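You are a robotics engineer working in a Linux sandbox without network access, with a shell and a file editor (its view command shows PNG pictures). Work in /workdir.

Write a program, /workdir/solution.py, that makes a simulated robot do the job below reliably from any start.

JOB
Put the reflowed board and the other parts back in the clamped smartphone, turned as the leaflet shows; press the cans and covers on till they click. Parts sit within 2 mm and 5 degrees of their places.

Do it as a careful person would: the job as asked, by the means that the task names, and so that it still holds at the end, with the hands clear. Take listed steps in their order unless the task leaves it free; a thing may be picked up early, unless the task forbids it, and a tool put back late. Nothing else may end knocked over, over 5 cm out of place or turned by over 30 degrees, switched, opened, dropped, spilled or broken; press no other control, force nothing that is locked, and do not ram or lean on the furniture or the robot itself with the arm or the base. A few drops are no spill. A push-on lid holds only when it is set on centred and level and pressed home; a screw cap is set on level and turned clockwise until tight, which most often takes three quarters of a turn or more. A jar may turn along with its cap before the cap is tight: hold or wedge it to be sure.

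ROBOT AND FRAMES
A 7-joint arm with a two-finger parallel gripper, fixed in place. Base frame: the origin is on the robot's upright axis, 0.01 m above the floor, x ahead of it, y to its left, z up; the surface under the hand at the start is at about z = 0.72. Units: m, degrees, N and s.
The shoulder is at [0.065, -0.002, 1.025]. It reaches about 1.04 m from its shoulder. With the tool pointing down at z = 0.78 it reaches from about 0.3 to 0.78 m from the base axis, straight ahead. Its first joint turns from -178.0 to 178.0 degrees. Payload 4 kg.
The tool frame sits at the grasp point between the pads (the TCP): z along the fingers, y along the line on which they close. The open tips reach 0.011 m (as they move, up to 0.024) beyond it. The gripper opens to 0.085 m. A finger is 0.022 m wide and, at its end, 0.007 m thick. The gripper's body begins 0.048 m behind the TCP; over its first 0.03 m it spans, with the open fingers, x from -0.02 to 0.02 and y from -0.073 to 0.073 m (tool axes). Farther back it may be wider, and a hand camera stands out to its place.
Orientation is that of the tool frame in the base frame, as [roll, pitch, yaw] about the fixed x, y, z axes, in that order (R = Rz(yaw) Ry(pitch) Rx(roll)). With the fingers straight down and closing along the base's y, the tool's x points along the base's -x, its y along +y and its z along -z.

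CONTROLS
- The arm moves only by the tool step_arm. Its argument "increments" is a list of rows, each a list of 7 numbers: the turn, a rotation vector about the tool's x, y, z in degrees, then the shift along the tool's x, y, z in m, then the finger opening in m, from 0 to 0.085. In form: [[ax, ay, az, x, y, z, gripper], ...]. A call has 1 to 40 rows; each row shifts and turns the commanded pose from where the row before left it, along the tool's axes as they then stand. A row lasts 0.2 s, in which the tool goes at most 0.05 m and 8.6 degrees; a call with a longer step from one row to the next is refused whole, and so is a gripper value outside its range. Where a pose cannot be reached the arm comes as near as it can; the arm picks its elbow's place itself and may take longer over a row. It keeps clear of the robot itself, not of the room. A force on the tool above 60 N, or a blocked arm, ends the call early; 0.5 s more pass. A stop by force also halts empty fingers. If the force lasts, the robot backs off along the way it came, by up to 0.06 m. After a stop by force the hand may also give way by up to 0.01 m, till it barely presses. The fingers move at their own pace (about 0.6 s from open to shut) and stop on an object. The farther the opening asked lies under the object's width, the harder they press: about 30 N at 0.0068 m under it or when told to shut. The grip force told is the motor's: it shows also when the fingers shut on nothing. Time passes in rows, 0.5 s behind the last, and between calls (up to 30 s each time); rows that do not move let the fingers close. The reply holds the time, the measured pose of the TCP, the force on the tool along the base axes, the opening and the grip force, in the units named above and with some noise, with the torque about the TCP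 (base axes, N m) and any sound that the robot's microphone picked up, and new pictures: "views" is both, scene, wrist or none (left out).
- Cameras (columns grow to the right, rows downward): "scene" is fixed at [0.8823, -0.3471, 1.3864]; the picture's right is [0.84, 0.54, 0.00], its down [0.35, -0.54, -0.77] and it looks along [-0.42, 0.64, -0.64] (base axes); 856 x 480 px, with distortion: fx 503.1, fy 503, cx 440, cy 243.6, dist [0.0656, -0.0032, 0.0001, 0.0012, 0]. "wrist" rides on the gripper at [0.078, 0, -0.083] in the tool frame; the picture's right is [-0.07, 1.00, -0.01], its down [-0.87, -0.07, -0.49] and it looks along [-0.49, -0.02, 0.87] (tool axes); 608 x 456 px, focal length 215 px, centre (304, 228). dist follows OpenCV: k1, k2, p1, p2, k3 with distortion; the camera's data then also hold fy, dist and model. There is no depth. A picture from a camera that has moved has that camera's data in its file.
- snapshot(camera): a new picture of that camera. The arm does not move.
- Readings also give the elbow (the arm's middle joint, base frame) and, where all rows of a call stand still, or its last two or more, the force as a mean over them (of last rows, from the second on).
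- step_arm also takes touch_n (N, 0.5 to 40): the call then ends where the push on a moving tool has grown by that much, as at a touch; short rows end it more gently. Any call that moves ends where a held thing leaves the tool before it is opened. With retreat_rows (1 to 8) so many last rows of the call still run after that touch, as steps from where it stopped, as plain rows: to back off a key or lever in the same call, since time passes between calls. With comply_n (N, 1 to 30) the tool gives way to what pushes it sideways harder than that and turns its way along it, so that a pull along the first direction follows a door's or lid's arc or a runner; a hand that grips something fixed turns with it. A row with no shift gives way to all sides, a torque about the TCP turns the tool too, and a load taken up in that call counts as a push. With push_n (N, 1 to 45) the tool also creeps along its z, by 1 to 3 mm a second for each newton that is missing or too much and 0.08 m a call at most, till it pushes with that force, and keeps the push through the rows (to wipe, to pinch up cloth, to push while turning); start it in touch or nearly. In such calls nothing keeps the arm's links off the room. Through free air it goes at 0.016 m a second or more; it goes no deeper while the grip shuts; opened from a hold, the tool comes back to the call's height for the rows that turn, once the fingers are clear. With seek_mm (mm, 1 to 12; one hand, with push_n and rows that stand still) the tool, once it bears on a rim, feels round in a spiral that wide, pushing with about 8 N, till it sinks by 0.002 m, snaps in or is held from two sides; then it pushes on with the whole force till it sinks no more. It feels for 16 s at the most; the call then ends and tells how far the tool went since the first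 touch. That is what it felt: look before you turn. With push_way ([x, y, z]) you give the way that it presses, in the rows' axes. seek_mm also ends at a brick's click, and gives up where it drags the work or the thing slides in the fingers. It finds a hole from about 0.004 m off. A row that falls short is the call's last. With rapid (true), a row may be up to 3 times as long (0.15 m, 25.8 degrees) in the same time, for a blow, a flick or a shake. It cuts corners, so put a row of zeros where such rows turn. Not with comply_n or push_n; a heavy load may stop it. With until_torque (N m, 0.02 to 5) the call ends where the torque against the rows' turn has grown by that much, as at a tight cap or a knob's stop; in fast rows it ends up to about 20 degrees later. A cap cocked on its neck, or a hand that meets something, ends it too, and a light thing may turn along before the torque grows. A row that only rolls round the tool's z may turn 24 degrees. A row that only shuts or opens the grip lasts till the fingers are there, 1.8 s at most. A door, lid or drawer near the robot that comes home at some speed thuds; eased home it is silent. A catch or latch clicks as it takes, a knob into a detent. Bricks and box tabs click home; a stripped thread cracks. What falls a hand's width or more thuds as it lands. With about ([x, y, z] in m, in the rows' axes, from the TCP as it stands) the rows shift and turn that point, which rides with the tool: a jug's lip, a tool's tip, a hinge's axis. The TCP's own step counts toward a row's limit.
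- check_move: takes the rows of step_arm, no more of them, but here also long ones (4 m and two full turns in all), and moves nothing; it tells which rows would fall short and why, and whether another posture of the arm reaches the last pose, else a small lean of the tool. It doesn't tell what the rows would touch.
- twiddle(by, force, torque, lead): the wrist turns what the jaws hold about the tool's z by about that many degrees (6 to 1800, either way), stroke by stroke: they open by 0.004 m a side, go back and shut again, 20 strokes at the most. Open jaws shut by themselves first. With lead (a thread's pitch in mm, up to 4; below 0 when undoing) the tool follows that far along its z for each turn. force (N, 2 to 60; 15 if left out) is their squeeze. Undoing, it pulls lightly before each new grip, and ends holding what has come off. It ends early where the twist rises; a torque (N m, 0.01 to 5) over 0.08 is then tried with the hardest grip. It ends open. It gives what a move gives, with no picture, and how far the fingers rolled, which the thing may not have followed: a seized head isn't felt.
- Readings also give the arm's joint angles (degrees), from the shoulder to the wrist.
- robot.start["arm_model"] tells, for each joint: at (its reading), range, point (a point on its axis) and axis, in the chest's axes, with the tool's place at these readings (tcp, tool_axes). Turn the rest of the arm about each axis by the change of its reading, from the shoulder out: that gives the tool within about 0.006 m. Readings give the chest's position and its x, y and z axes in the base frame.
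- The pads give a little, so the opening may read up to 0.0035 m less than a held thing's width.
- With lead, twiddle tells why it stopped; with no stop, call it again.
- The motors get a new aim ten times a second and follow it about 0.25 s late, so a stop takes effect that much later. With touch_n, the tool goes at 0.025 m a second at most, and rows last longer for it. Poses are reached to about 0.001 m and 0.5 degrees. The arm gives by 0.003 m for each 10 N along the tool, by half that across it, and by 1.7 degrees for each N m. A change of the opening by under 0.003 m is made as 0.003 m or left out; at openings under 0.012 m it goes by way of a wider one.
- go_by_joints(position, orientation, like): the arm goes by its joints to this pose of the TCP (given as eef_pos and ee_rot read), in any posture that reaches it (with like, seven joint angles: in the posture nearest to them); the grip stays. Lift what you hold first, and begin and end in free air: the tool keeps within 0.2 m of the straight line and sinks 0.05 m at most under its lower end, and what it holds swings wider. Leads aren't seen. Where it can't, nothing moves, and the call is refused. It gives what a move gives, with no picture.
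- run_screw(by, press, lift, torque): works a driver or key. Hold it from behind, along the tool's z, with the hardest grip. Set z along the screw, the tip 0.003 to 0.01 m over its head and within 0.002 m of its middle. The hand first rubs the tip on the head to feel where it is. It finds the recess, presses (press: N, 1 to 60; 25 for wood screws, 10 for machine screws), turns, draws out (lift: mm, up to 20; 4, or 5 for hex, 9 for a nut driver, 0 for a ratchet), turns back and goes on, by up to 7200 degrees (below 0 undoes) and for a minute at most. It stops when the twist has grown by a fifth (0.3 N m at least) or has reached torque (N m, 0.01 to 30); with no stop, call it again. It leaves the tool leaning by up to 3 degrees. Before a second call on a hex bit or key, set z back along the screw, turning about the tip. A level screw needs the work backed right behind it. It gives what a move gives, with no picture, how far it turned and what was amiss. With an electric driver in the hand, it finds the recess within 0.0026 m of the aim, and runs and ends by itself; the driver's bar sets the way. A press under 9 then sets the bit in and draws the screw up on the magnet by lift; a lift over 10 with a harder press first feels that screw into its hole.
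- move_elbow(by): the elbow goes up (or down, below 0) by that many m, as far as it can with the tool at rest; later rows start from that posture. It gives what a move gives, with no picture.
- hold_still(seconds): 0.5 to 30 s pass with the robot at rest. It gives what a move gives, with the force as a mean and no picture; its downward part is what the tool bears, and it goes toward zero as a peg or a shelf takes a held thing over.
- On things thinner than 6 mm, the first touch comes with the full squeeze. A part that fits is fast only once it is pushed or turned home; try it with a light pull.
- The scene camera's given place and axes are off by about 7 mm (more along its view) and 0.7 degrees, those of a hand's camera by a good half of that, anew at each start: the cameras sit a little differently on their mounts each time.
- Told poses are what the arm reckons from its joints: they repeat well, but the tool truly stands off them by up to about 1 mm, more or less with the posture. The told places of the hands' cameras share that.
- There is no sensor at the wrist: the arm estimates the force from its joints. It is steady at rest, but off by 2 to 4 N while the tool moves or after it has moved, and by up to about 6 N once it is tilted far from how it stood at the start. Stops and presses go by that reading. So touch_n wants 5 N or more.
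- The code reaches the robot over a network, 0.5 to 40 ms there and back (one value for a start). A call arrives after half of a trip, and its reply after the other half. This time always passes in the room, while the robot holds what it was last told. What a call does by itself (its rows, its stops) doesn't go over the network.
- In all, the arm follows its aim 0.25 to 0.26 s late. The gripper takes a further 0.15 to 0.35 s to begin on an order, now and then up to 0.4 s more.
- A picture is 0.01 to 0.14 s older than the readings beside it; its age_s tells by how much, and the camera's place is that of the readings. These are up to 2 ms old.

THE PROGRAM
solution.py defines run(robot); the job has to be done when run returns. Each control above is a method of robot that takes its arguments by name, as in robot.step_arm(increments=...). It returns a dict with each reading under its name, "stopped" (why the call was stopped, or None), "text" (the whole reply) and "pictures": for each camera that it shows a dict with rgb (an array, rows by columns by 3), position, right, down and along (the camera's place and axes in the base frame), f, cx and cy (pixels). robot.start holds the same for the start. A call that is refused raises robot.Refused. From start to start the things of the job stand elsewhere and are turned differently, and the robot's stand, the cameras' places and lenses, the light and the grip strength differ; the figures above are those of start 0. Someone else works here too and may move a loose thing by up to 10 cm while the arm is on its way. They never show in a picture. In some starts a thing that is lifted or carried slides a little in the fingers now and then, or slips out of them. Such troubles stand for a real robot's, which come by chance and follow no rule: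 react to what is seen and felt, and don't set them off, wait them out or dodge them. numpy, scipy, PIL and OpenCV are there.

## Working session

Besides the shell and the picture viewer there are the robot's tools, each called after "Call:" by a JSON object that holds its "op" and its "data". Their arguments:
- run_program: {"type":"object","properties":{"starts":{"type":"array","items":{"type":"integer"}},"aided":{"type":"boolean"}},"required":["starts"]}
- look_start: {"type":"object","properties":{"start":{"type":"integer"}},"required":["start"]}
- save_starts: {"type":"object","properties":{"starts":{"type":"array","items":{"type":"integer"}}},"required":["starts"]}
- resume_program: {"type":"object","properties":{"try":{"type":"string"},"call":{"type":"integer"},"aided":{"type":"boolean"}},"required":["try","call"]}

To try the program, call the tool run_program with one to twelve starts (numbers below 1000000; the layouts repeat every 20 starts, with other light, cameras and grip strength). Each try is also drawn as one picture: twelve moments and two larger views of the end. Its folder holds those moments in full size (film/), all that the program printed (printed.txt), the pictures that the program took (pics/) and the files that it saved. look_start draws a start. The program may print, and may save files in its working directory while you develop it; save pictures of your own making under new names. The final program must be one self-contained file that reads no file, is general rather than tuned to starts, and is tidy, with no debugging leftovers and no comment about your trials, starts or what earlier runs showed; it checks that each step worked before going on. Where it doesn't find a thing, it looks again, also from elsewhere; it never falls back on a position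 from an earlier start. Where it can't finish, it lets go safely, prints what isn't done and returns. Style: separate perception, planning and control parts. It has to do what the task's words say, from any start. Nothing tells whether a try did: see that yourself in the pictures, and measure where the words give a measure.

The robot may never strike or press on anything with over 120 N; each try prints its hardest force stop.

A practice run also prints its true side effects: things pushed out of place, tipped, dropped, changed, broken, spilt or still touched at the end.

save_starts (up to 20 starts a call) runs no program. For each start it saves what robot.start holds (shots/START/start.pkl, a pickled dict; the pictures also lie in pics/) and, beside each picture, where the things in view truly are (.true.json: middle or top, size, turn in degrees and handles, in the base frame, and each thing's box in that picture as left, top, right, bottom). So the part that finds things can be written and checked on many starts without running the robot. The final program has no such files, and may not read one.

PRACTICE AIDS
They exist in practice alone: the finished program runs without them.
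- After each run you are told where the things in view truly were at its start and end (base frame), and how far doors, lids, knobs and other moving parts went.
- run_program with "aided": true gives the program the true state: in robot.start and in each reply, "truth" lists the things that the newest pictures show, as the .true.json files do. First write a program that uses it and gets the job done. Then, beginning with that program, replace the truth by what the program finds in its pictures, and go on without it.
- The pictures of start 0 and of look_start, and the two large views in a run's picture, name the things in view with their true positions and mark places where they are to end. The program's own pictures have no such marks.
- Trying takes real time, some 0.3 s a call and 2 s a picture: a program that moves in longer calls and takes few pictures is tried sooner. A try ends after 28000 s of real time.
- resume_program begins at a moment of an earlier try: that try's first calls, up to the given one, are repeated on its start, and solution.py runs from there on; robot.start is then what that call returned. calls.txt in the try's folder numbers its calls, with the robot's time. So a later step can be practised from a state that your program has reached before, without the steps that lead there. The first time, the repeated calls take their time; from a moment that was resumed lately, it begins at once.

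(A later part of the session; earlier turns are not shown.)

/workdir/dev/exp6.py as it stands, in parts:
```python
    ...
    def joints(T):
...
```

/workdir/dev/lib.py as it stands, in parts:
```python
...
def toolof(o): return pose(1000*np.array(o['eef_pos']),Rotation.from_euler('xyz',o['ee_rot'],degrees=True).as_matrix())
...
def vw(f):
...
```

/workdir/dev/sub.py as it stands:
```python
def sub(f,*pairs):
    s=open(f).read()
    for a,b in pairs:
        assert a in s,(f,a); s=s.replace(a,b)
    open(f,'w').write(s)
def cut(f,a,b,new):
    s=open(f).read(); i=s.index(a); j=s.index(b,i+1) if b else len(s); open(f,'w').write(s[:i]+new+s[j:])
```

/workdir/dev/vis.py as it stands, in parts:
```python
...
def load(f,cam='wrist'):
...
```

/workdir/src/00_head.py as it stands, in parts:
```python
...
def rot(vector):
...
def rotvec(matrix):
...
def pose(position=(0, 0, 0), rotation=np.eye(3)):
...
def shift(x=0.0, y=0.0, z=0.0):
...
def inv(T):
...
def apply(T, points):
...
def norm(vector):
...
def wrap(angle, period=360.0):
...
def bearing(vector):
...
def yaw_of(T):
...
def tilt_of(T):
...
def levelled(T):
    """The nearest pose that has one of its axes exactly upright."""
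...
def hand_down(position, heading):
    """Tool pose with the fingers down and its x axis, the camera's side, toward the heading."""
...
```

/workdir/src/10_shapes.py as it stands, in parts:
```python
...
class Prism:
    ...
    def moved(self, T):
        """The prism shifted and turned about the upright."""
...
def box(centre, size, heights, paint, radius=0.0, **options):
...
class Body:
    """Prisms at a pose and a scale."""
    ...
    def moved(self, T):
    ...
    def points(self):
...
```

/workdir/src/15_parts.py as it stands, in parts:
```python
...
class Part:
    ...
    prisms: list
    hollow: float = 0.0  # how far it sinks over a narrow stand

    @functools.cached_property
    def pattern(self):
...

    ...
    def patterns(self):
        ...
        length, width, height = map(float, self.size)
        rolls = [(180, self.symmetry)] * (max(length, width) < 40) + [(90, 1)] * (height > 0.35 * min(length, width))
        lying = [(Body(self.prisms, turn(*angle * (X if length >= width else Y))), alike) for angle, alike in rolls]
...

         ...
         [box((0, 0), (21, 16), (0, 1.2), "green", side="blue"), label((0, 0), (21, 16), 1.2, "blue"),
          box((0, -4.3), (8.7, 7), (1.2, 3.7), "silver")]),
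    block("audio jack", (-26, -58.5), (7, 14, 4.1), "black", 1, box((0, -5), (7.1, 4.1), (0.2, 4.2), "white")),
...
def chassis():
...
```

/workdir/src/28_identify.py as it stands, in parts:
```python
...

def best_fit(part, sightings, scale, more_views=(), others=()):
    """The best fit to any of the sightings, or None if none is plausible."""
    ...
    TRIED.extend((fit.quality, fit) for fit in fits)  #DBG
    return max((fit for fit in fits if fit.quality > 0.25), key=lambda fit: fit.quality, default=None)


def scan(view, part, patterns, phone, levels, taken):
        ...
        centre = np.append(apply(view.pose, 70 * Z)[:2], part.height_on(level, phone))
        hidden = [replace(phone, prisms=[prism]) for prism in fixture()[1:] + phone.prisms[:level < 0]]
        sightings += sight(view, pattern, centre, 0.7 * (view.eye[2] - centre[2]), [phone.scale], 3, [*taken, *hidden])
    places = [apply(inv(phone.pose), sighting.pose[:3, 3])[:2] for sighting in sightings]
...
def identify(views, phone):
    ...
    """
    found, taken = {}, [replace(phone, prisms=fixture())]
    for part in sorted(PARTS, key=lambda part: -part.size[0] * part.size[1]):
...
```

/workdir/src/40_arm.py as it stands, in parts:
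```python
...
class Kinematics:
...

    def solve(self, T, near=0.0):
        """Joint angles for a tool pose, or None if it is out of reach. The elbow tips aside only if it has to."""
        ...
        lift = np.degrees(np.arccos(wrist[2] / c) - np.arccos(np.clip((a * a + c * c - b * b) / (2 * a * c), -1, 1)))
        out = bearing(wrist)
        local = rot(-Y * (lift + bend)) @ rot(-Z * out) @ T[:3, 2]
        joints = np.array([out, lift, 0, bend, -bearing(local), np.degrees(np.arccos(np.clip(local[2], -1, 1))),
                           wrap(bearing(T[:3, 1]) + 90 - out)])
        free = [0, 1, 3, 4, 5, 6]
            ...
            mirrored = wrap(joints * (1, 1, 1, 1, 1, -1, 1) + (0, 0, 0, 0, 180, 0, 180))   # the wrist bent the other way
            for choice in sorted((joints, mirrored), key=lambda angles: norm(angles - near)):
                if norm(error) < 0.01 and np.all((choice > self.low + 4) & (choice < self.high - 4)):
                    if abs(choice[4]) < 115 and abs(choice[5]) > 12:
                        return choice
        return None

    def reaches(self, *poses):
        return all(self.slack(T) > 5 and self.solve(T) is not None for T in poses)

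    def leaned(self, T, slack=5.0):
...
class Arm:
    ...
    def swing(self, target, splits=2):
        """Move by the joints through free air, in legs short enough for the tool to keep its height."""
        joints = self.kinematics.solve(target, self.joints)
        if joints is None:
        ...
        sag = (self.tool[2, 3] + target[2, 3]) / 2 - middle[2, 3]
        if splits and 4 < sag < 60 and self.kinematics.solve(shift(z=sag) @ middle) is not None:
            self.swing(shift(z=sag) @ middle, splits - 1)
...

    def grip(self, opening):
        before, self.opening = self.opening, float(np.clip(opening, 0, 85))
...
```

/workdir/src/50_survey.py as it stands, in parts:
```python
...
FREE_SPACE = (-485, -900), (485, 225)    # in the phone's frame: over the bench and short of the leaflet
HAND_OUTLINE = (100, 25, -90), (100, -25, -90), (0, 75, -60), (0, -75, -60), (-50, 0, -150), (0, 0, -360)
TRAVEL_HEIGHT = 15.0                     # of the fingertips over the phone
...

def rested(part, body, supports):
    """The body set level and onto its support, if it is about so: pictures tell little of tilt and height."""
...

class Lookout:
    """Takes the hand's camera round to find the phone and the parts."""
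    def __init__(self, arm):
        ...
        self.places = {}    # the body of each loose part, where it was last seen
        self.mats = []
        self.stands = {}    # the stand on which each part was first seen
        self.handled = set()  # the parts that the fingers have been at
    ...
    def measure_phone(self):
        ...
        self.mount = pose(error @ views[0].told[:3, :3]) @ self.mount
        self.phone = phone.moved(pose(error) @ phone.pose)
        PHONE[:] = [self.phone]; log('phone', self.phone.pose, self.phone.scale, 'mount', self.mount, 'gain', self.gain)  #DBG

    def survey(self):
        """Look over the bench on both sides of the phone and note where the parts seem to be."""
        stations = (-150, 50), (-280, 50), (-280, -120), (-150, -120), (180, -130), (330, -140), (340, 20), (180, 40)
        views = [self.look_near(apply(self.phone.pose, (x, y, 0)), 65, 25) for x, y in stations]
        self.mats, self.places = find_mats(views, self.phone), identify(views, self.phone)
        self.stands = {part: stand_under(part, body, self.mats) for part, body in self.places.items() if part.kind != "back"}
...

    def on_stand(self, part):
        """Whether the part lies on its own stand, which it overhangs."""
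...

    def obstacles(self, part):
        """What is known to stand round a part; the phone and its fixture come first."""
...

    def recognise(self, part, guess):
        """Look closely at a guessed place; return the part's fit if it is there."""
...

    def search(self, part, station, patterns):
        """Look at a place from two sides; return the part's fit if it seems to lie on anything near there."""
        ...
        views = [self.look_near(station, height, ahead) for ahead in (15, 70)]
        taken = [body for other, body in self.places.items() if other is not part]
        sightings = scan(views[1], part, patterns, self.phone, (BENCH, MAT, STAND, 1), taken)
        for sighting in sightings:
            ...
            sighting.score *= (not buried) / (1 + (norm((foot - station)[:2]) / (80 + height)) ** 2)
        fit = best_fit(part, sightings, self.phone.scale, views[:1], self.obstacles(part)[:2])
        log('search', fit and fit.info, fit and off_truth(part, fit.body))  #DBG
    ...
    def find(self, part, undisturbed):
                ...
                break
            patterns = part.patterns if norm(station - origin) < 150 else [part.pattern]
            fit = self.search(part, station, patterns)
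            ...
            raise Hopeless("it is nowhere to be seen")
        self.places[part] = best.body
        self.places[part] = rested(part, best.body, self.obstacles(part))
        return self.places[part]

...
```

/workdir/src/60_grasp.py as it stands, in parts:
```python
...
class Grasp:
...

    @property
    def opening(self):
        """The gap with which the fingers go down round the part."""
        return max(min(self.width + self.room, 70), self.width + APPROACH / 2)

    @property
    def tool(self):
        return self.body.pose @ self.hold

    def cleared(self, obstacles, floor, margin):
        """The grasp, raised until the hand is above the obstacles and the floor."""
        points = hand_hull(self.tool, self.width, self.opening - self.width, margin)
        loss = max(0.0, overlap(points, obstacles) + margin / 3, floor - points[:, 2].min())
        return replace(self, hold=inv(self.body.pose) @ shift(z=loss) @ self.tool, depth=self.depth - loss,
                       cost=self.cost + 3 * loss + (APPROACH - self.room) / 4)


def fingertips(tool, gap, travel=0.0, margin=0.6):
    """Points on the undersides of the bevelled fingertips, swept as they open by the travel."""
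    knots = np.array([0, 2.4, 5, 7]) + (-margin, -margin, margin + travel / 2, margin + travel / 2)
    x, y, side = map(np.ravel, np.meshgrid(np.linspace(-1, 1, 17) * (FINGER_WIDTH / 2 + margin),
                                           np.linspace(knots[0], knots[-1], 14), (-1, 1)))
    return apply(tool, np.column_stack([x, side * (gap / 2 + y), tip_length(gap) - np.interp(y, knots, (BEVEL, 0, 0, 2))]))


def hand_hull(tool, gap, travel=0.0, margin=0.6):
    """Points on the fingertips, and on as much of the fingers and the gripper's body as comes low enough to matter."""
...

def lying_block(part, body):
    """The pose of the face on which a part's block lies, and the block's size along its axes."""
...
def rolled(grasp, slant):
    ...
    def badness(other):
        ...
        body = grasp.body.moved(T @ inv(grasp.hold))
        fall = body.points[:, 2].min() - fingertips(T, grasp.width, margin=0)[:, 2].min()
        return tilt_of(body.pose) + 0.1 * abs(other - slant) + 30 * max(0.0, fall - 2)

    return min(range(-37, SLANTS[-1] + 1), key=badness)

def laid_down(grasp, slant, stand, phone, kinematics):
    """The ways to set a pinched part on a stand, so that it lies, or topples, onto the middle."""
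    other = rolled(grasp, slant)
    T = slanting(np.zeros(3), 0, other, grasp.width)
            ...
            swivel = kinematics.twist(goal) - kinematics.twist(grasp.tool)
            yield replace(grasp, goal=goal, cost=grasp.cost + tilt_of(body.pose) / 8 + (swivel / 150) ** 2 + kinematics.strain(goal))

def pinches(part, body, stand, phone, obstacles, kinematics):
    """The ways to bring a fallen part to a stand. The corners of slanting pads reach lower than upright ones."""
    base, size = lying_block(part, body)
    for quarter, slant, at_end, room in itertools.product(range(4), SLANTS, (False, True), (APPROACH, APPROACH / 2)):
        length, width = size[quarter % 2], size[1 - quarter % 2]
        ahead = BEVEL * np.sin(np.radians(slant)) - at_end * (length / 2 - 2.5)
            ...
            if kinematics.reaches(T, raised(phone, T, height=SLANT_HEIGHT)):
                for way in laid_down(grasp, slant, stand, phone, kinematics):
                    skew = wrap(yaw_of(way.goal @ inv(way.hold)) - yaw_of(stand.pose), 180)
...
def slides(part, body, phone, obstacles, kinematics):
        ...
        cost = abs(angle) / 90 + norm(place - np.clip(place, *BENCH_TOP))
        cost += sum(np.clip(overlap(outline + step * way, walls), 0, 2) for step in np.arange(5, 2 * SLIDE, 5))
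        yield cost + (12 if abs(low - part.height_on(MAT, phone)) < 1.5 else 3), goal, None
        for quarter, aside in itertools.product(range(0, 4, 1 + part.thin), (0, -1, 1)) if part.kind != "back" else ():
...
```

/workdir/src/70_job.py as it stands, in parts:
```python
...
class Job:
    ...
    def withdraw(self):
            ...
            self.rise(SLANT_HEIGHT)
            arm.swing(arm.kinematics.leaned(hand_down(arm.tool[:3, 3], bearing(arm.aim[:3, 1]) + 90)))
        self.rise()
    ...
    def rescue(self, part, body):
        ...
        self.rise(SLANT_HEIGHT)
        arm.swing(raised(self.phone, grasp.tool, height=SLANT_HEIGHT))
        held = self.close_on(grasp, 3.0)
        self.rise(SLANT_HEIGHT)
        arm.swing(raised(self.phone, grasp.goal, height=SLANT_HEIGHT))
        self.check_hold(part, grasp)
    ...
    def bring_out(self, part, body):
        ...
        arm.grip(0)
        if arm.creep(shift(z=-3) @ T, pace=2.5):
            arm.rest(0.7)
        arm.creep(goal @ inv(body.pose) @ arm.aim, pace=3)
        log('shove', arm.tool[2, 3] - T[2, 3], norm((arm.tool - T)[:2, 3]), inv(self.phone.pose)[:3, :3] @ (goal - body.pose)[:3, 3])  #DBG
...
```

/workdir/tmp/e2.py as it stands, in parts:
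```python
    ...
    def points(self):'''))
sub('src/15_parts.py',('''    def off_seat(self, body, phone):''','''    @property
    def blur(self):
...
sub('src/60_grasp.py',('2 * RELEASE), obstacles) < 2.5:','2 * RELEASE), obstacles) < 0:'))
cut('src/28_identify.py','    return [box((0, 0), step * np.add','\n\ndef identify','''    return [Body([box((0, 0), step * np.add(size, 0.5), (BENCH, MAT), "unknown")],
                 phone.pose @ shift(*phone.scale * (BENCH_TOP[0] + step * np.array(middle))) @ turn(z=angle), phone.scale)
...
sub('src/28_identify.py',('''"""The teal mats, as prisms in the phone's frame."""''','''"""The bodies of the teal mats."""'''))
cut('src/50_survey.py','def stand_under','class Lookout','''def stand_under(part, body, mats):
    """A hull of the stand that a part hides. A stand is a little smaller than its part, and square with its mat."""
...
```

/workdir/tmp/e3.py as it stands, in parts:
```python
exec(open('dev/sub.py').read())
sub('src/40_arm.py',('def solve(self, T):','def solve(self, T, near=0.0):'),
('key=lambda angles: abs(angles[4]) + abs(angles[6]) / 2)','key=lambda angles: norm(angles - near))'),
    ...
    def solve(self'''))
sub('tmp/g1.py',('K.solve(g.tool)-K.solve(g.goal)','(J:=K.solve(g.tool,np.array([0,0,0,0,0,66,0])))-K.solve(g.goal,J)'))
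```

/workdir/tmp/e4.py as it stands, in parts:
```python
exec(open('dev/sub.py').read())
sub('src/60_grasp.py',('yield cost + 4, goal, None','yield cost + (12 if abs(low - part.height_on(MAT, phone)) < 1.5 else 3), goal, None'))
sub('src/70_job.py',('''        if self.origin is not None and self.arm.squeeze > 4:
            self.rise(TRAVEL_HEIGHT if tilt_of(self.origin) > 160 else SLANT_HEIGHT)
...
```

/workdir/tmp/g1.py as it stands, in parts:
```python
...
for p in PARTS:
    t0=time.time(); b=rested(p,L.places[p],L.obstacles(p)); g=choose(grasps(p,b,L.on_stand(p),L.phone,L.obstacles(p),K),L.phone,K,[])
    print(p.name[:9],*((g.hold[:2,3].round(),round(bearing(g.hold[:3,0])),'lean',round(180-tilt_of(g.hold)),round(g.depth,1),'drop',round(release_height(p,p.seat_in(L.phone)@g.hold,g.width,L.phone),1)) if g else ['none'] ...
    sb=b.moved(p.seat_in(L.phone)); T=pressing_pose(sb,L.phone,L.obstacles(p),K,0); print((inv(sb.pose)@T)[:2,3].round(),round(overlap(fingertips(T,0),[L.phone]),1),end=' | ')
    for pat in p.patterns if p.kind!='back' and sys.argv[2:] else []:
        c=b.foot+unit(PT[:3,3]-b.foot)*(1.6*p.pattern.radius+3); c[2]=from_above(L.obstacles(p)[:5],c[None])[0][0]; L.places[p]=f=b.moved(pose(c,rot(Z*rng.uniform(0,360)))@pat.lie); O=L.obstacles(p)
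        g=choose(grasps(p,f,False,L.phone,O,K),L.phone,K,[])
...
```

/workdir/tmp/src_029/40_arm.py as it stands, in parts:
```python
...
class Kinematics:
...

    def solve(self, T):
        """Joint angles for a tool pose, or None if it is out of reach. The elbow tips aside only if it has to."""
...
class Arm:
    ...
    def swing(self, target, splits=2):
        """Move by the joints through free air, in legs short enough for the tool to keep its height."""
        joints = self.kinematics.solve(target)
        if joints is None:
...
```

```bash
cd /workdir && export OMP_NUM_THREADS=1 && cat > tmp/e5.py <<'E'
exec(open('dev/sub.py').read())
# arm
sub('src/40_arm.py',('def solve(self, T, near=0.0):','def solve(self, T):'),('solve(target, self.joints)','solve(target)'),
('''            for choice in sorted((joints, mirrored), key=lambda angles: norm(angles - near)):
                if norm(error) < 0.01 and np.all((choice > self.low + 4) & (choice < self.high - 4)):
                    if abs(choice[4]) < 115 and abs(choice[5]) > 12:
                        return choice
''','''            for choice in sorted((joints, mirrored), key=lambda angles: norm(angles[4:] - (0, 60, twist))):
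                if norm(error) < 0.01 and np.all((choice > self.low + 4) & (choice < self.high - 4)):
                    if max(abs(choice[4]), abs(choice[6] - twist)) < 125:
                        return choice
'''),
('''        out = bearing(wrist)
''','''        out, twist = bearing(wrist), self.twist(T)
'''),
('''np.degrees(np.arccos(np.clip(local[2], -1, 1))),
                           wrap(bearing(T[:3, 1]) + 90 - out)])''','''np.degrees(np.arccos(np.clip(local[2], -1, 1))), twist])'''),
('''        return all(self.slack(T) > 5 and self.solve(T) is not None for T in poses)
''','''        """Whether the arm gets to all the poses with neither its elbow nor its wrist quite straight."""
        return all(self.slack(T) > 5 and (joints := self.solve(T)) is not None and abs(joints[5]) > 12 for T in poses)
'''),
('4 < sag < 60 and','4 < sag < 150 and'),
('''    def grip(self, opening):''','''    def slant(self, target):
        """Change the hand's slant on the spot: by the joints, or else in a straight move."""
        try:
            self.swing(target)
        except Trouble:
            self.line(target)
            self.swing(target)

    def travel(self, target):
        """Go to a pose, from and to any slant. The hand is upright on the way, so that what it holds swings little."""
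        here, there = (self.kinematics.leaned(hand_down(T[:3, 3], bearing(T[:3, 1]) + 90)) for T in (self.aim, target))
        if tilt_of(self.aim) < 160:
            self.slant(here)
        if tilt_of(target) < 160:
            self.swing(there)
            self.slant(target)
        else:
            self.swing(target)

    def grip(self, opening):'''))
sub('src/50_survey.py',('(0, 0, -360)','(0, 0, -450)'))
sub('src/70_job.py',('arm.swing(raised(self.phone, grasp.tool, height=SLANT_HEIGHT))','arm.travel(raised(self.phone, grasp.tool, height=SLANT_HEIGHT))'),
('arm.swing(raised(self.phone, grasp.goal, height=SLANT_HEIGHT))','arm.travel(raised(self.phone, grasp.goal, height=SLANT_HEIGHT))'),
('arm.swing(arm.kinematics.leaned(hand_down(arm.tool','arm.slant(arm.kinematics.leaned(hand_down(arm.tool'),
('''        if arm.creep(shift(z=-3) @ T, pace=2.5):
            arm.rest(0.7)
''','''        touched = arm.creep(shift(z=-3) @ T, pace=2.5)
        arm.rest(0.7 if touched else 4)   # so as not to drag along what the part lies on
'''))
# parts
sub('src/15_parts.py',('(max(length, width) < 40) + [(90, 1)] * (height > 0.35 * min(length, width))','(max(length, width) < 50) + [(90, 1)] * (height > 0.25 * min(length, width))'),
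('''    hollow: float = 0.0  # how far it sinks over a narrow stand
''','''    hollow: float = 0.0  # how far it sinks over a narrow stand
    knobs: tuple = ()    # foot and size of other blocks by which it can be lifted
'''),
('''box((0, -4.3), (8.7, 7), (1.2, 3.7), "silver")]),''','''box((0, -4.3), (8.7, 7), (1.2, 3.7), "silver")], knobs=(((0, -4.3, 1.2), (8.7, 7, 2.5)),)),'''))
cut('src/60_grasp.py','def lying_block','def laid_down','''def lying_blocks(part, body):
    """For each block by which a part can be pinched: the pose of its lowest face, and its size along those axes."""
    R = max(Rotation.create_group("O").as_matrix(), key=lambda R: body.pose[2, :3] @ R[:, 2])
    size = body.scale * abs(np.array(part.size) @ R)
    base = body.pose @ pose(Z * body.scale * part.size[2] / 2, R) @ shift(z=-size[2] / 2)
    under = np.clip(base[2, 3] - body.points[:, 2].min(), 0, 2)   # the pads may reach under a block that is raised
    yield base @ shift(z=-under), size + under * Z
    for foot, size in part.knobs if body.upright else ():
        yield body.pose @ pose(body.scale * np.array(foot)), body.scale * np.array(size)


def rolled(part, grasp, slant):
    """The slant at which the fingers can let a pinched part go nearest to upright, and not from too high."""
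    def badness(other):
        T = slanting(np.zeros(3), 0, other, grasp.width)
        body = grasp.body.moved(T @ inv(grasp.hold))
        tilt, fall = tilt_of(body.pose), body.points[:, 2].min() - fingertips(T, grasp.width, margin=0)[:, 2].min()
        on_edge = part.thin and 78 < tilt < 170
        return tilt + 0.1 * abs(other - slant) + (2 if part.thin else 30) * max(0.0, fall - 2) + 180 * on_edge

    return min(range(-42, SLANTS[-1] + 1), key=badness)


''')
sub('src/60_grasp.py',('def laid_down(grasp,','def laid_down(part, grasp,'),('other = rolled(grasp, slant)','other = rolled(part, grasp, slant)'),('in laid_down(grasp,','in laid_down(part, grasp,'),
('''    base, size = lying_block(part, body)
    for quarter, slant, at_end, room in itertools.product(range(4), SLANTS, (False, True), (APPROACH, APPROACH / 2)):
''','''    for (base, size), quarter, slant, at_end, room in itertools.product(
            lying_blocks(part, body), range(4), SLANTS, (False, True), (APPROACH, APPROACH / 2)):
'''),
('''        cost += sum(np.clip(overlap(outline + step * way, walls), 0, 2) for step in np.arange(5, 2 * SLIDE, 5))
''','''        cost += sum(np.clip(overlap(outline + step * way, walls), 0, 2) * (1 + 2 * (step <= SLIDE)) for step in range(5, 50, 5))
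        cost += 8 * (overlap((body.foot + 1.3 * SLIDE * way)[None], obstacles) < -3)   # it would fall off an edge
'''))
# search
sub('src/28_identify.py',('def best_fit(part, sightings, scale, more_views=(), others=()):','def best_fit(part, sightings, scale, more_views=(), others=(), credible=bool):'),
('''    return max((fit for fit in fits if fit.quality > 0.25), key=lambda fit: fit.quality, default=None)
''','''    return next((fit for fit in sorted(fits, key=lambda fit: -fit.quality) if fit.quality > 0.25 and credible(fit)), None)
'''),
('for prism in fixture()[1:] + phone.prisms[:level < 0]]','for prism in phone.prisms[:level < 0]]'),
('[phone.scale], 3, [*taken','[phone.scale], 4, [*taken'),
('found, taken = {}, [replace(phone, prisms=fixture())]','found, taken = {}, [replace(phone, prisms=fixture())]'))
sub('src/50_survey.py',('''        self.mats = []
''','''        self.mats, self.first_views = [], []
'''),
('''    def survey(self):
        """Look over the bench on both sides of the phone and note where the parts seem to be."""
        stations = (-150, 50), (-280, 50), (-280, -120), (-150, -120), (180, -130), (330, -140), (340, 20), (180, 40)
        views = [self.look_near(apply(self.phone.pose, (x, y, 0)), 65, 25) for x, y in stations]
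''','''    def look_round(self):
        """Look over the bench on both sides of the phone."""
        stations = (-150, 50), (-280, 50), (-280, -120), (-150, -120), (180, -130), (330, -140), (340, 20), (180, 40)
        return [self.look_near(apply(self.phone.pose, (x, y, 0)), 65, 25) for x, y in stations]

    def survey(self):
        """Note where the mats and the parts seem to be."""
        views = self.first_views = self.look_round()
'''),
('''    def on_stand(self, part):''','''    def follow_mats(self):
        """See whether a mat has been moved, and move along what is known to be on it."""
        mats = find_mats(self.look_round(), self.phone)
        for index, old in enumerate(self.mats):
            mat = min(mats, key=lambda mat: norm(mat.foot - old.foot), default=old)
            move = pose(mat.foot, rot(Z * wrap(yaw_of(mat.pose) - yaw_of(old.pose), 90))) @ pose(-old.foot)
            if 4 < norm(mat.foot - old.foot) < 200:
                self.mats[index] = mat
                for bodies in self.places, self.stands:
                    bodies.update({part: body.moved(move @ body.pose) for part, body in bodies.items()
                                   if np.isfinite(from_above([old], body.foot[None])[0][0])})
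            log('mat', mat.foot - old.foot)  #DBG

    def on_stand(self, part):'''),
('''    def search(self, part, station, patterns):''','''    def credible(self, part, fit):
        """Whether a fit is not merely to something that has been there all along."""
        body, view = fit.body, min(self.first_views, key=lambda view: norm(view.eye - fit.body.foot))
        if part.kind == "back" or body.foot[2] > part.height_on(STAND, self.phone) - 2.5:
            return True
        earlier = align([view], body, (0.5, 0.5, 0.5, 0.3, 0.3, 1), [self.phone], search=False)
        log('   earlier', fit.quality, fit.support, earlier.support, earlier.count, resemblance(view, earlier.body)[0], off_truth(part, body))  #DBG
        return earlier.support < 0.6 * fit.support or resemblance(view, earlier.body)[0] < 0.25

    def search(self, part, station, patterns):'''),
('views[:1], self.obstacles(part)[:2])','views[:1], self.obstacles(part)[:2],\n                       functools.partial(self.credible, part))'))
E
python tmp/e5.py; cat > tmp/sr.py <<'E'
"""sr.py RUN [every]: replay the searches of a run; prints true/false fits with the 'earlier' test"""
exec(open('/workdir/dev/lib.py').read())
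import re
d=glob.glob(f'runs/{sys.argv[1]}*')[0]; views=[vw(f) for f in sorted(glob.glob(f'{d}/[0-9]*.pkl'))[8:16]]; PT,S=views[0].o['phone']
L=Lookout(None); L.phone=Body(chassis(),PT,S); Q=list(views); L.look_near=lambda *a:Q.pop(0); L.survey(); out=[]; TR={}
def off_truth(part,body):
    t=TR.get(part.name); return norm(body.foot[:2]-1000*np.array(t['centre'][:2])) if t else 999
def log(*a):
    if 'earlier' in a[0]: E.append(a[1:])
cur=0; cnt=collections.Counter()
for l in open(d+'/log.txt'):
    if '=====' in l:
        part=[p for p in PARTS if p.name in l][0]; k=0
        while PARTS[cur] is not part: p=PARTS[cur]; L.places[p]=Body(p.prisms,p.seat_in(L.phone),S); L.note_fitted(p); cur+=1
    if ' search ' in l:
        k+=1; cnt[part]+=k>1
        if k>1 and cnt[part]>12: continue
        n=int(l.split()[0].split('/')[1]); Q[:]=V=[vw(f'{d}/{i:03d}.pkl') for i in (n-1,n)]; TR.clear(); TR.update({t['name']:t for v in V for t in v.o.get('truth') or []})
        st=apply(toolof(V[1].o),(70,0,0)); E=[]; fit=L.search(part,st,part.patterns); t=TR.get(part.name)
        out.append(dict(run=d[5:],n=n,part=part.name,E=E,q=fit and fit.quality,err=fit and off_truth(part,fit.body),at=fit and apply(inv(PT),fit.body.foot).round(),tilt=fit and round(tilt_of(fit.body.pose)),ttilt=t and t.get('tilt'),dist=t and norm(1000*np.array(t['centre'][:2])-st[:2])))
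pickle.dump(out,open(f'tmp/sr_{d[5:]}.pk','wb'))
E
(python tmp/sr.py 030_start56; python tmp/sr.py 030_start62;python tmp/sr.py 029_start64) & (python tmp/sr.py 030_start68; python tmp/sr.py 030_start69; python tmp/sr.py 029_start67); wait
cat > tmp/sr2.py <<'E'
import pickle,glob,numpy as np
D=[r for f in sorted(glob.glob('tmp/sr_*.pk')) for r in pickle.load(open(f,'rb'))]; print(len(D))
E=np.array([e for r in D for e in r['E']],float)
for nm,m in (('true',E[:,5]<4),('false',E[:,5]>8)): print(nm,m.sum(),'ratio pct',np.percentile(E[m,2]/E[m,1],(0,10,25,50,75,90,100)).round(2),'rejected',((E[m,2]>.6*E[m,1])&(E[m,4]>.25)).sum())
print('FALSE',*[f"{r['run'][-2:]}#{r['n']} {r['part'][:5]} q{r['q']:.2f} {r['at'].astype(int).tolist()} t{r['tilt']};".replace(', ',',') for r in D if r['q'] and r['err']>8 and r['q']>.42])
print('MISSED',*[f"{r['run'][-2:]}#{r['n']} {r['part'][:5]} t{r['ttilt']} q{r['q'] or 0:.2f};" for r in D if r['dist'] and r['dist']<45 and (not r['q'] or r['err']>8)])
print('WEAK',*[f"{r['run'][-2:]}#{r['n']} {r['part'][:5]} t{r['ttilt']}/{r['tilt']} q{r['q']:.2f};" for r in D if r['q'] and r['err']<8 and r['dist']<30 and (r['q']<.5 or abs(r['tilt']-r['ttilt'])>20)])
E
python tmp/sr2.py | cut -c1-2000
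```

```text
373
true 119 ratio pct [0.   0.   0.   0.06 0.18 0.28 0.53] rejected 0
false 84 ratio pct [0.   0.   0.17 0.59 0.8  1.   1.17] rejected 40
FALSE 64#78 wide  q0.49 [122,-213,-1] t112; 64#407 audio q0.43 [-45,-8,-27] t90; 67#97 earpi q0.47 [-62,19,1] t180; 67#157 earpi q0.43 [-67,8,-20] t94; 67#195 earpi q0.48 [-58,9,-25] t179; 67#337 phone q0.89 [143,76,-18] t17; 67#339 phone q0.92 [144,74,-18] t17; 67#341 phone q0.91 [142,74,-19] t15; 67#343 phone q0.90 [142,74,-18] t17; 67#345 phone q0.94 [142,73,-18] t17; 67#347 phone q0.89 [140,73,-19] t16; 67#349 phone q0.94 [140,73,-19] t16; 56#59 small q0.60 [-23,-76,1] t171; 56#65 small q0.44 [57,8,-15] t177; 56#69 small q0.60 [-70,20,1] t7; 56#355 audio q0.42 [-166,-86,-3] t174; 56#357 audio q0.55 [-165,-96,-16] t177; 56#361 audio q0.61 [-165,-96,-15] t177; 56#363 audio q0.62 [-165,-96,-17] t174; 56#365 audio q0.49 [-134,33,-18] t177; 56#367 audio q0.76 [-126,26,-24] t179; 56#369 audio q0.56 [-116,11,-23] t178; 56#371 audio q0.73 [-116,11,-24] t179; 56#373 audio q0.72 [-116,11,-23] t176; 56#375 audio q0.57 [-117,-11,-14] t179; 56#377 audio q0.48 [-117,-10,-14] t179; 62#134 audio q0.44 [-166,-158,-29] t179; 62#172 audio q0.42 [-167,-169,-23] t178; 68#61 main  q0.46 [36,50,-11] t106; 68#63 main  q0.42 [-43,7,-30] t92; 68#65 main  q0.49 [-62,8,-26] t171; 68#67 main  q0.48 [-41,12,-15] t96; 68#75 main  q0.57 [-21,-68,0] t164; 68#83 main  q0.42 [-50,-11,0] t88; 68#85 main  q0.62 [-21,-68,0] t166; 68#89 main  q0.55 [50,-2,-10] t92; 68#126 main  q0.47 [-7,-88,-28] t92; 68#128 main  q0.48 [-13,-87,-23] t92; 68#321 lower q0.75 [-79,-36,-29] t178; 69#33 small q0.71 [-90,54,-30] t179; 69#35 small q0.61 [-91,54,-30] t175; 69#53 small q0.57 [-83,5,1] t172; 69#55 small q0.46 [-80,19,0] t177; 69#65 small q0.58 [-63,14,7] t178; 69#67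 small q0.48 [-59,5,-13] t173; 69#274 louds q0.60 [-87,-32,-32] t175; 69#276 louds q0.67 [-88,-33,-32] t170; 69#278 louds q0.69 [-88,-32,-32] t168; 69#280 louds q0.69 [-88,-32,-32] t171; 69#282 louds q0.69 [-83,-54,-32] t170;
MISSED 64#64 wide  t0 q0.00; 67#73 earpi t90 q0.37; 67#77 earpi t90 q0.38; 56#355 audio t90 q0.42; 56#359 audio t90 q0.40; 62#144 audio t0 q0.31; 69#53 small t90 q0.57; 69#57 small t90 q0.40; 69#400 louds t0 q0.00;
WEAK 56#71 small t25/1 q0.73; 56#314 port  t146/172 q0.43; 56#316 port  t150/180 q0.35; 56#318 port  t150/176 q0.46; 56#328 port  t150/176 q0.50; 69#336 louds t0/6 q0.28;
```

```bash
cd /workdir && export OMP_NUM_THREADS=1 && cat > tmp/e6.py <<'E'
exec(open('dev/sub.py').read())
cut('src/50_survey.py','def rested(','class Lookout','')
cut('src/50_survey.py','    def obstacles(self','    def recognise','''    @property
    def ground(self):
        """The phone, its fixture, the bench and the mats."""
        bench = box((0, 0), (1000, 600), (BENCH - 20, BENCH), "unknown")
        return [self.phone, replace(self.phone, prisms=fixture()), replace(self.phone, prisms=[bench]), *self.mats]

    def other_parts(self, part):
        return [body for other, body in self.places.items() if other is not part]

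    def obstacles(self, part):
        """What is known to stand round a part."""
        stands = [stand for other, stand in self.stands.items() if other is not part or not self.on_stand(part)]
        return self.ground + stands + self.other_parts(part)

    def rested(self, part, body):
        """The body set level and onto its support, of which pictures tell little; or None if nothing is there to bear it."""
        if norm(rotvec(levelled(body.pose) @ inv(body.pose))) < (1.4 if body.upright else 2.2) * part.blur:
            body = body.moved(levelled(body.pose))
        points = np.array([body.points[body.points[:, 2].argmin()], body.foot])
        supports = self.ground, *([other] for other in (*self.stands.values(), *self.other_parts(part)))
        gap = min(np.concatenate([from_above(support, points)[0] for support in supports]) - points[0, 2], key=abs)
        if part.kind == "back" or self.on_stand(part, body):
            return body
        return body.moved(shift(z=gap) @ body.pose) if abs(gap) < 4 else None

''')
cut('src/50_survey.py','    def credible','    def search','''    def credible(self, part, fit):
        """Whether a fit rests on something, and is not merely to what has been there all along."""
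        body = fit.body
        if self.rested(part, body) is None:
            return False
        if part.kind == "back" or self.on_stand(part, body) or norm(part.off_seat(body, self.phone)[:2, 3]) < 4:
            return True
        for view in sorted(self.first_views, key=lambda view: norm(view.eye - body.foot))[:3]:
            earlier = align([view], body, (0.5, 0.5, 0.5, 0.3, 0.3, 1), search=False)
            log('   earlier', fit.quality, fit.support, earlier.support, earlier.count, resemblance(view, earlier.body)[0], off_truth(part, body))  #DBG
            if earlier.count > 20 and earlier.support > 0.65 * fit.support and resemblance(view, earlier.body)[0] > 0.25:
                return False
        return True

''')
sub('src/50_survey.py',('''    def on_stand(self, part):
        """Whether the part lies on its own stand, which it overhangs."""
        body = self.places[part]
''','''    def on_stand(self, part, body=None):
        """Whether the part lies on its own stand, which it overhangs."""
        body = body or self.places[part]
'''),
('''        taken = [body for other, body in self.places.items() if other is not part]
''',''),('(BENCH, MAT, STAND, 1), taken)','(BENCH, MAT, STAND, 1), self.other_parts(part))'),
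('views[:1], self.obstacles(part)[:2],\n                       functools','views[:1], self.ground[:2], functools'),
('''        self.places[part] = best.body
        self.places[part] = rested(part, best.body, self.obstacles(part))
''','''        self.places[part] = self.rested(part, best.body) or best.body
'''),
('''        views = self.first_views = self.look_round()
''','''        views = self.look_round()
        self.first_views += views
'''),
('''        self.phone = phone.moved(pose(error) @ phone.pose)
''','''        self.phone, self.first_views = phone.moved(pose(error) @ phone.pose), views
        for view in views:
            view.pose = view.told @ self.mount
'''),
('''        self.mats, self.first_views = [], []
''','''        self.first_views = []  # of the phone and the bench, before anything was touched
        self.mats = []
'''),
('''            patterns = part.patterns if''','''            if count == 2:
                self.follow_mats()
            patterns = part.patterns if'''))
sub('tmp/sr.py',("L.survey(); out","L.first_views=[vw(f'{d}/{i:03d}.pkl') for i in range(1,9)]\nfor v in L.first_views: v.pose=v.told@views[0].o['mount']\nL.survey(); out"))
sub('tmp/g1.py',('rested(p,L.places[p],L.obstacles(p))','L.rested(p,L.places[p])'))
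sub('tmp/sr2.py',("(E[m,2]>.6*E[m,1])","(E[m,2]>.65*E[m,1])&(E[m,3]>20)"),("r['err']>8 and r['q']>.42","8<r['err'] and r['q']>.42 and 'batt' not in r['part'] and not 354<r['n']<380"))
E
python tmp/e6.py; (python tmp/sr.py 030_start56; python tmp/sr.py 030_start62;python tmp/sr.py 029_start64) & (python tmp/sr.py 030_start68; python tmp/sr.py 030_start69; python tmp/sr.py 029_start67); wait; python tmp/sr2.py | cut -c1-1500;  python tmp/g1.py 030_start62 x | cut -d'|' -f3 | tr '\n' '|'
```

```text
373
true 492 ratio pct [0.   0.   0.   0.04 0.2  0.37 0.86] rejected 7
false 341 ratio pct [0.   0.   0.1  0.42 0.75 1.02 1.49] rejected 103
FALSE 67#75 earpi q0.45 [61,10,-25] t175; 67#89 earpi q0.44 [68,9,-25] t178; 67#157 earpi q0.43 [-67,8,-20] t94; 56#65 small q0.46 [65,6,-23] t175; 62#172 audio q0.42 [-167,-169,-23] t178; 68#75 main  q0.57 [-21,-68,0] t164; 68#126 main  q0.43 [-6,-87,-23] t91; 68#128 main  q0.48 [-13,-87,-23] t92; 68#321 lower q0.75 [-79,-36,-29] t178; 69#33 small q0.71 [-90,54,-30] t179; 69#35 small q0.61 [-91,54,-30] t175; 69#53 small q0.43 [-70,-3,-24] t179; 69#274 louds q0.60 [-87,-32,-32] t175; 69#276 louds q0.67 [-88,-33,-32] t170; 69#278 louds q0.69 [-88,-32,-32] t168; 69#280 louds q0.69 [-88,-32,-32] t171; 69#282 louds q0.69 [-83,-54,-32] t170;
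MISSED 64#64 wide  t0 q0.00; 67#73 earpi t90 q0.36; 67#77 earpi t90 q0.38; 56#355 audio t90 q0.26; 56#359 audio t90 q0.27; 56#429 lower t0 q0.00; 56#431 lower t0 q0.00; 56#433 lower t10 q0.00; 62#115 port  t0 q0.00; 62#121 port  t0 q0.00; 62#129 port  t0 q0.00; 62#144 audio t0 q0.31; 69#53 small t90 q0.43; 69#57 small t90 q0.00; 69#336 louds t0 q0.00; 69#400 louds t0 q0.00;
WEAK 64#159 audio t180/179 q0.29; 56#71 small t25/1 q0.73; 56#314 port  t146/172 q0.43; 56#316 port  t150/180 q0.35; 56#318 port  t150/176 q0.46; 56#328 port  t150/176 q0.50; 62#119 port  t0/12 q0.30; 62#123 port  t0/8 q0.28; 62#125 port  t0/12 q0.27; 62#127 port  t0/5 q0.26;
 push 2.0; |Traceback (most recent call last):
  File "/workdir/tmp/g1.py", line 16, in <module>
    if g: print(f'{180-tilt_of(g.tool):.0f}>{180-tilt_of(g.goal):.0f} t{tilt_of(f.pose):.0f}>{tilt_of(g.goal@inv(g.hold)):.0f} dj{abs((J:=K.solve(g.tool,np.array([0,0,0,0,0,66,0])))-K.solve(g.goal,J)).max():.0f}',end='; ')
                                                                                                                                          ~~~~~~~^^^^^^^^^^^^^^^^^^^^^^^^^^^^^^^^^^^
TypeError: Kinematics.solve() takes 2 positional arguments but 3 were given
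```

```bash
cd /workdir && export OMP_NUM_THREADS=1 && cat > tmp/e7.py <<'E'
exec(open('dev/sub.py').read())
sub('src/50_survey.py',('''        if part.kind == "back" or self.on_stand(part, body) or norm(part.off_seat(body, self.phone)[:2, 3]) < 4:
''','''        on_any_stand = abs(body.foot[2] - part.height_on(STAND, self.phone)) < 3
        if part.kind == "back" or on_any_stand or norm(part.off_seat(body, self.phone)[:2, 3]) < 4:
'''))
sub('src/28_identify.py',('''    return next((fit for fit in sorted(fits, key=lambda fit: -fit.quality) if fit.quality > 0.25 and credible(fit)), None)
''','''    for fit in sorted(fits, key=lambda fit: -fit.quality):
        if fit.quality < 0.25 or credible(fit):
            break
        fit.quality *= 0.6
    return max((fit for fit in fits if fit.quality > 0.25), key=lambda fit: fit.quality, default=None)
'''))
sub('tmp/g1.py',('(J:=K.solve(g.tool,np.array([0,0,0,0,0,66,0])))-K.solve(g.goal,J)','K.solve(g.tool)-K.solve(g.goal)'),(' dj{abs(K.solve(g.tool)-K.solve(g.goal)).max():.0f}',''),
("for pat in p.patterns if p.kind!='back' and sys.argv[2:] else []:","for pat,fs in itertools.product(p.patterns,(0,1)) if p.kind!='back' and sys.argv[2:] else []:"),
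("L.places[p]=f=","c=np.append(L.free_stand(p).foot[:2],L.free_stand(p).points[:,2].max()) if fs else c; L.places[p]=f="))
E
python tmp/e7.py; python tmp/g1.py 030_start62 x | sed -E 's/^(.{9}).*\|/\1/' > tmp/o1.txt & python tmp/g1.py 030_start68 x | sed -E 's/^(.{9}).*\|//' > tmp/o2.txt; wait; paste -d'|' tmp/o1.txt tmp/o2.txt | sed 's/t0>0//g; s/t180>/F/g; s/t90>/S/g; s/direct/d/g'
```

```text
reflowed  push 2.0; 68>68 ; 25>15 F170; 68>42 F70; 5.8| push 2.0; 68>68 ; 25>15 F170; 68>42 F70; 5.1
small shi 55>55 ; 68>68 ; 55>65 F170; 68>42 F70; 3.3| 55>55 ; 68>68 ; 55>65 F170; 68>42 F70; 3.3
large shi push 15.0; 68>68 ; push 9.0; 68>42 F70; 5.6| 55>55 ; 68>68 ; 55>65 F170; 68>42 F70; 3.2
wide came d4.6; d4.6; 0>68 F112; 0>68 F112; 0>68 S22; 0>68 S22; 7.0| d4.3; d4.4; 0>68 F112; 68>12 F100; 25>68 S47; 0>68 S22; 7.2
macro cam 0>0 ; d4.2; 0>68 F112; 0>68 F112; 0>0 S90; 68>5 S17; 7.1| d3.9; d4.0; 0>68 F112; 0>68 F112; 40>6 S44; 0>68 S22; 6.4
main came d5.3; d5.3; 55>29 F96; 68>31 F81; 0>68 S22; 68>6 S16; 7.3| d4.9; d4.9; 0>68 F112; 68>15 F97; 0>0 S90; 0>68 S22; 7.3
selfie ca 0>0 ; d3.2; 0>68 F112; 0>68 F112; 0>6 S84; 0>68 S22; 6.8| d3.0; d3.0; 0>68 F112; 0>68 F112; 25>4 S61; 0>68 S22; 6.1
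earpiece  0>0 ; d3.6; 0>68 F112; 0>68 F112; 0>68 S22; 0>68 S22; 6.2| d3.4; d3.4; 0>68 F112; 0>68 F112; 25>6 S59; 0>68 S22; 4.9
port boar 40>40 ; 55>55 ; 0>10 F170; 68>42 F70; 5.4| 40>40 ; 55>55 ; 0>10 F170; 68>42 F70; 5.3
audio jac 0>0 ; d4.0; 0>68 F112; 0>68 F112; 0>0 S90; 68>4 S18; 6.1| d3.7; d3.8; 40>8 F132; 0>68 F112; 55>6 S29; 0>68 S22; 5.2
coin moto 0>0 ; d3.5; 0>68 F112; 0>68 F112; 0>0 S90; 0>68 S22; 10.6| 0>0 ; d3.3; 0>68 F112; 0>68 F112; 0>68 S22; 0>68 S22; 10.5
loudspeak d4.2; d4.2; 0>68 F112; 68>41 F71; 0>0 S90; 68>5 S17; 5.5| d3.9; d4.0; 55>34 F91; 68>37 F75; 0>68 S22; 0>68 S22; 6.0
phone bat d4.4; d4.6; 0.7| 25>25 ; d4.4; 1.0
lower cov 40>40 ; 40>40 ; 68>42 F70; 68>42 F70; 5.9| 55>55 ; 40>40 ; 68>42 F70; 68>42 F70; 4.5
board cov 40>40 ; 40>40 ; 40>30 F170; 68>42 F70; 5.6| 40>40 ; 40>40 ; 40>30 F170; 68>42 F70; 5.0
card tray push 0.0; 68>68 ; 55>65 F170; 68>42 F70; 2.8| push 1.6; 68>68 ; 55>65 F170; 68>42 F70; 2.8
back cove 0.3| 0.3
```

```bash
cd /workdir && export OMP_NUM_THREADS=1 && cat > tmp/e8.py <<'E'
exec(open('dev/sub.py').read())
sub('src/60_grasp.py',('''def rolled(part''','''def upset(part, body):
    """How much work is left if a part is let go in this pose. A thin one must not stay on its edge, where it hardly shows."""
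    if part.thin:
        return np.interp(tilt_of(body.pose), (0, 70, 78, 80, 180), (0, 7, 12, 40, 18))
    return np.interp(tilt_of(body.pose), (0, 45, 70, 102, 120, 180), (0, 4, 9, 10, 20, 18))


def rolled(part'''),
('''        tilt, fall = tilt_of(body.pose), body.points[:, 2].min() - fingertips(T, grasp.width, margin=0)[:, 2].min()
        on_edge = part.thin and 78 < tilt < 170
        return tilt + 0.1 * abs(other - slant) + (2 if part.thin else 30) * max(0.0, fall - 2) + 180 * on_edge
''','''        fall = body.points[:, 2].min() - fingertips(T, grasp.width, margin=0)[:, 2].min()
        return upset(part, body) + 0.01 * abs(other - slant) + (0.2 if part.thin else 3) * max(0.0, fall - 2)
'''),('tilt_of(body.pose) / 8 + (swivel','upset(part, body) + (swivel'))
E
python tmp/e8.py; python tmp/g1.py 030_start62 x | sed -E 's/^(.{9}).*\|//' | sed 's/t0>0//g; s/t180>/F/g; s/t90>/S/g; s/direct/d/g' | head -10; ./exp.sh dev/fault1.py
```

```text
 push 2.0; 68>68 ; 25>25 F180; 68>42 F70; 5.1
 55>55 ; 68>68 ; 55>55 F180; 68>42 F70; 2.8
 push 15.0; 68>68 ; push 9.0; 68>42 F70; 4.9
 d4.6; d4.6; 0>68 F112; 68>13 F99; 0>68 S22; 0>68 S22; 6.6
 0>0 ; d4.2; 0>68 F112; 68>10 F102; 0>0 S90; 68>5 S17; 6.5
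 d5.3; d5.3; 55>29 F96; 68>16 F96; 0>68 S22; 68>6 S16; 6.7
 0>0 ; d3.2; 0>68 F112; 68>11 F101; 0>6 S84; 0>68 S22; 6.2
 0>0 ; d3.6; 55>29 F96; 68>10 F102; 0>68 S22; 0>68 S22; 5.5
 40>40 ; 55>55 ; 0>0 F180; 68>42 F70; 4.7
 0>0 ; d4.0; 40>33 F107; 68>9 F103; 0>0 S90; 68>4 S18; 5.5
```

Call:
{"op": "run_program", "data": {"starts": [62,68,69], "aided": true}}

```text
start 62: the program ran to its end; ended at 2048 s after 1534 calls; force stops 1, the hardest at 60 N; side effects: none; picture: runs/033_start62/film.png
truly, at the start (base frame, m): reflowed main board middle [0.468, 0.378, 0.752], turned -25.0 degrees; main camera middle [0.437, 0.313, 0.753], turned 131.0 degrees; wide camera middle [0.401, 0.349, 0.753], turned -32.0 degrees; macro camera middle [0.364, 0.383, 0.753], turned -63.0 degrees; selfie camera middle [0.322, 0.417, 0.752], turned 108.0 degrees; earpiece middle [0.286, 0.371, 0.752], turned -31.0 degrees; coin motor middle [0.325, 0.338, 0.752], turned -39.0 degrees; audio jack middle [0.365, 0.305, 0.752], turned 47.0 degrees; loudspeaker middle [0.41, 0.269, 0.752], turned -60.0 degrees; port board middle [0.355, 0.222, 0.752], turned 137.0 degrees; phone battery middle [0.741, 0.09, 0.752], turned 118.0 degrees; card tray middle [0.58, -0.003, 0.751], turned -73.0 degrees; large shield can middle [0.421, 0.413, 0.75], turned -33.0 degrees; small shield can middle [0.371, 0.454, 0.75], turned 54.0 degrees; board cover middle [0.656, 0.043, 0.749], turned 117.0 degrees; lower cover middle [0.287, 0.283, 0.749], turned 142.0 degrees
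truly, at the end (base frame, m): card tray middle [0.607, 0.202, 0.763], turned -51.0 degrees; back cover middle [0.564, 0.196, 0.769], turned -51.0 degrees; blue parts board middle [0.359, 0.337, 0.743], turned -39.0 degrees; blue parts board middle [0.7, 0.003, 0.743], turned -58.0 degrees; leaflet middle [0.696, 0.472, 0.861], turned -52.0 degrees

start 68: the program ran to its end; ended at 2560 s after 1846 calls; force stops 0; side effects: none; picture: runs/033_start68/film.png
truly, at the start (base frame, m): reflowed main board middle [0.608, 0.009, 0.747], turned 76.0 degrees; main camera middle [0.554, -0.006, 0.749], turned -84.0 degrees; wide camera middle [0.496, 0.087, 0.748], turned -76.0 degrees; loudspeaker middle [0.502, -0.008, 0.748], turned -72.0 degrees; port board middle [0.439, -0.009, 0.747], turned 119.0 degrees; phone battery middle [0.554, -0.327, 0.748], turned 62.0 degrees; card tray middle [0.379, -0.299, 0.746], turned 69.0 degrees; large shield can middle [0.607, 0.07, 0.745], turned 95.0 degrees; small shield can middle [0.603, 0.13, 0.745], turned 1.0 degrees; board cover middle [0.459, -0.317, 0.745], turned -107.0 degrees; lower cover middle [0.431, 0.078, 0.745], turned 102.0 degrees; back cover middle [0.371, -0.418, 0.741], turned 1.0 degrees; blue parts board middle [0.515, 0.064, 0.739], turned -86.0 degrees
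truly, at the end (base frame, m): main camera middle [0.605, 0.005, 0.752], turned -41.0 degrees; wide camera middle [0.555, -0.127, 0.762], turned 94.0 degrees; macro camera middle [0.543, -0.128, 0.762], turned -87.0 degrees; selfie camera middle [0.575, -0.148, 0.761], turned -86.0 degrees; earpiece middle [0.576, -0.165, 0.761], turned -86.0 degrees; loudspeaker middle [0.46, -0.178, 0.761], turned -86.0 degrees; phone battery middle [0.501, -0.154, 0.761], turned -86.0 degrees; card tray middle [0.55, -0.17, 0.757], turned -86.0 degrees; board cover middle [0.552, -0.158, 0.763], turned -86.0 degrees; lower cover middle [0.458, -0.152, 0.763], turned 95.0 degrees; back cover middle [0.37, -0.418, 0.741], turned 2.0 degrees; blue parts board middle [0.472, -0.37, 0.739], turned -94.0 degrees; leaflet middle [0.78, -0.069, 0.857], turned -88.0 degrees; blue parts board middle [0.515, 0.062, 0.739], turned -87.0 degrees
Not done: the main camera is not fitted, because it slipped out of the fingers.
Not done: the back cover is not fitted, because the main camera is missing under it.

start 69: the program ran to its end; ended at 2025 s after 1495 calls; force stops 0; side effects: none; picture: runs/033_start69/film.png
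truly, at the start (base frame, m): reflowed main board middle [0.66, 0.307, 0.747], turned 113.0 degrees; main camera middle [0.603, 0.278, 0.749], turned 73.0 degrees; wide camera middle [0.583, 0.376, 0.749], turned 113.0 degrees; macro camera middle [0.596, 0.328, 0.748], turned 86.0 degrees; earpiece middle [0.519, 0.419, 0.748], turned -71.0 degrees; audio jack middle [0.54, 0.317, 0.748], turned 7.0 degrees; loudspeaker middle [0.551, 0.267, 0.748], turned 93.0 degrees; port board middle [0.482, 0.259, 0.748], turned -74.0 degrees; phone battery middle [0.731, -0.039, 0.748], turned 106.0 degrees; card tray middle [0.538, -0.048, 0.747], turned -85.0 degrees; large shield can middle [0.652, 0.366, 0.745], turned 106.0 degrees; small shield can middle [0.639, 0.429, 0.745], turned 1.0 degrees; board cover middle [0.622, -0.05, 0.745], turned 72.0 degrees; lower cover middle [0.464, 0.353, 0.745], turned -75.0 degrees; back cover middle [0.685, -0.219, 0.741], turned 102.0 degrees; blue parts board middle [0.555, 0.346, 0.739], turned -79.0 degrees
truly, at the end (base frame, m): card tray middle [0.693, 0.119, 0.759], turned -84.0 degrees; back cover middle [0.654, 0.136, 0.765], turned -84.0 degrees; blue parts board middle [0.553, 0.349, 0.739], turned -78.0 degrees; blue parts board middle [0.647, -0.104, 0.739], turned -85.0 degrees; leaflet middle [0.933, 0.146, 0.862], turned -85.0 degrees
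```

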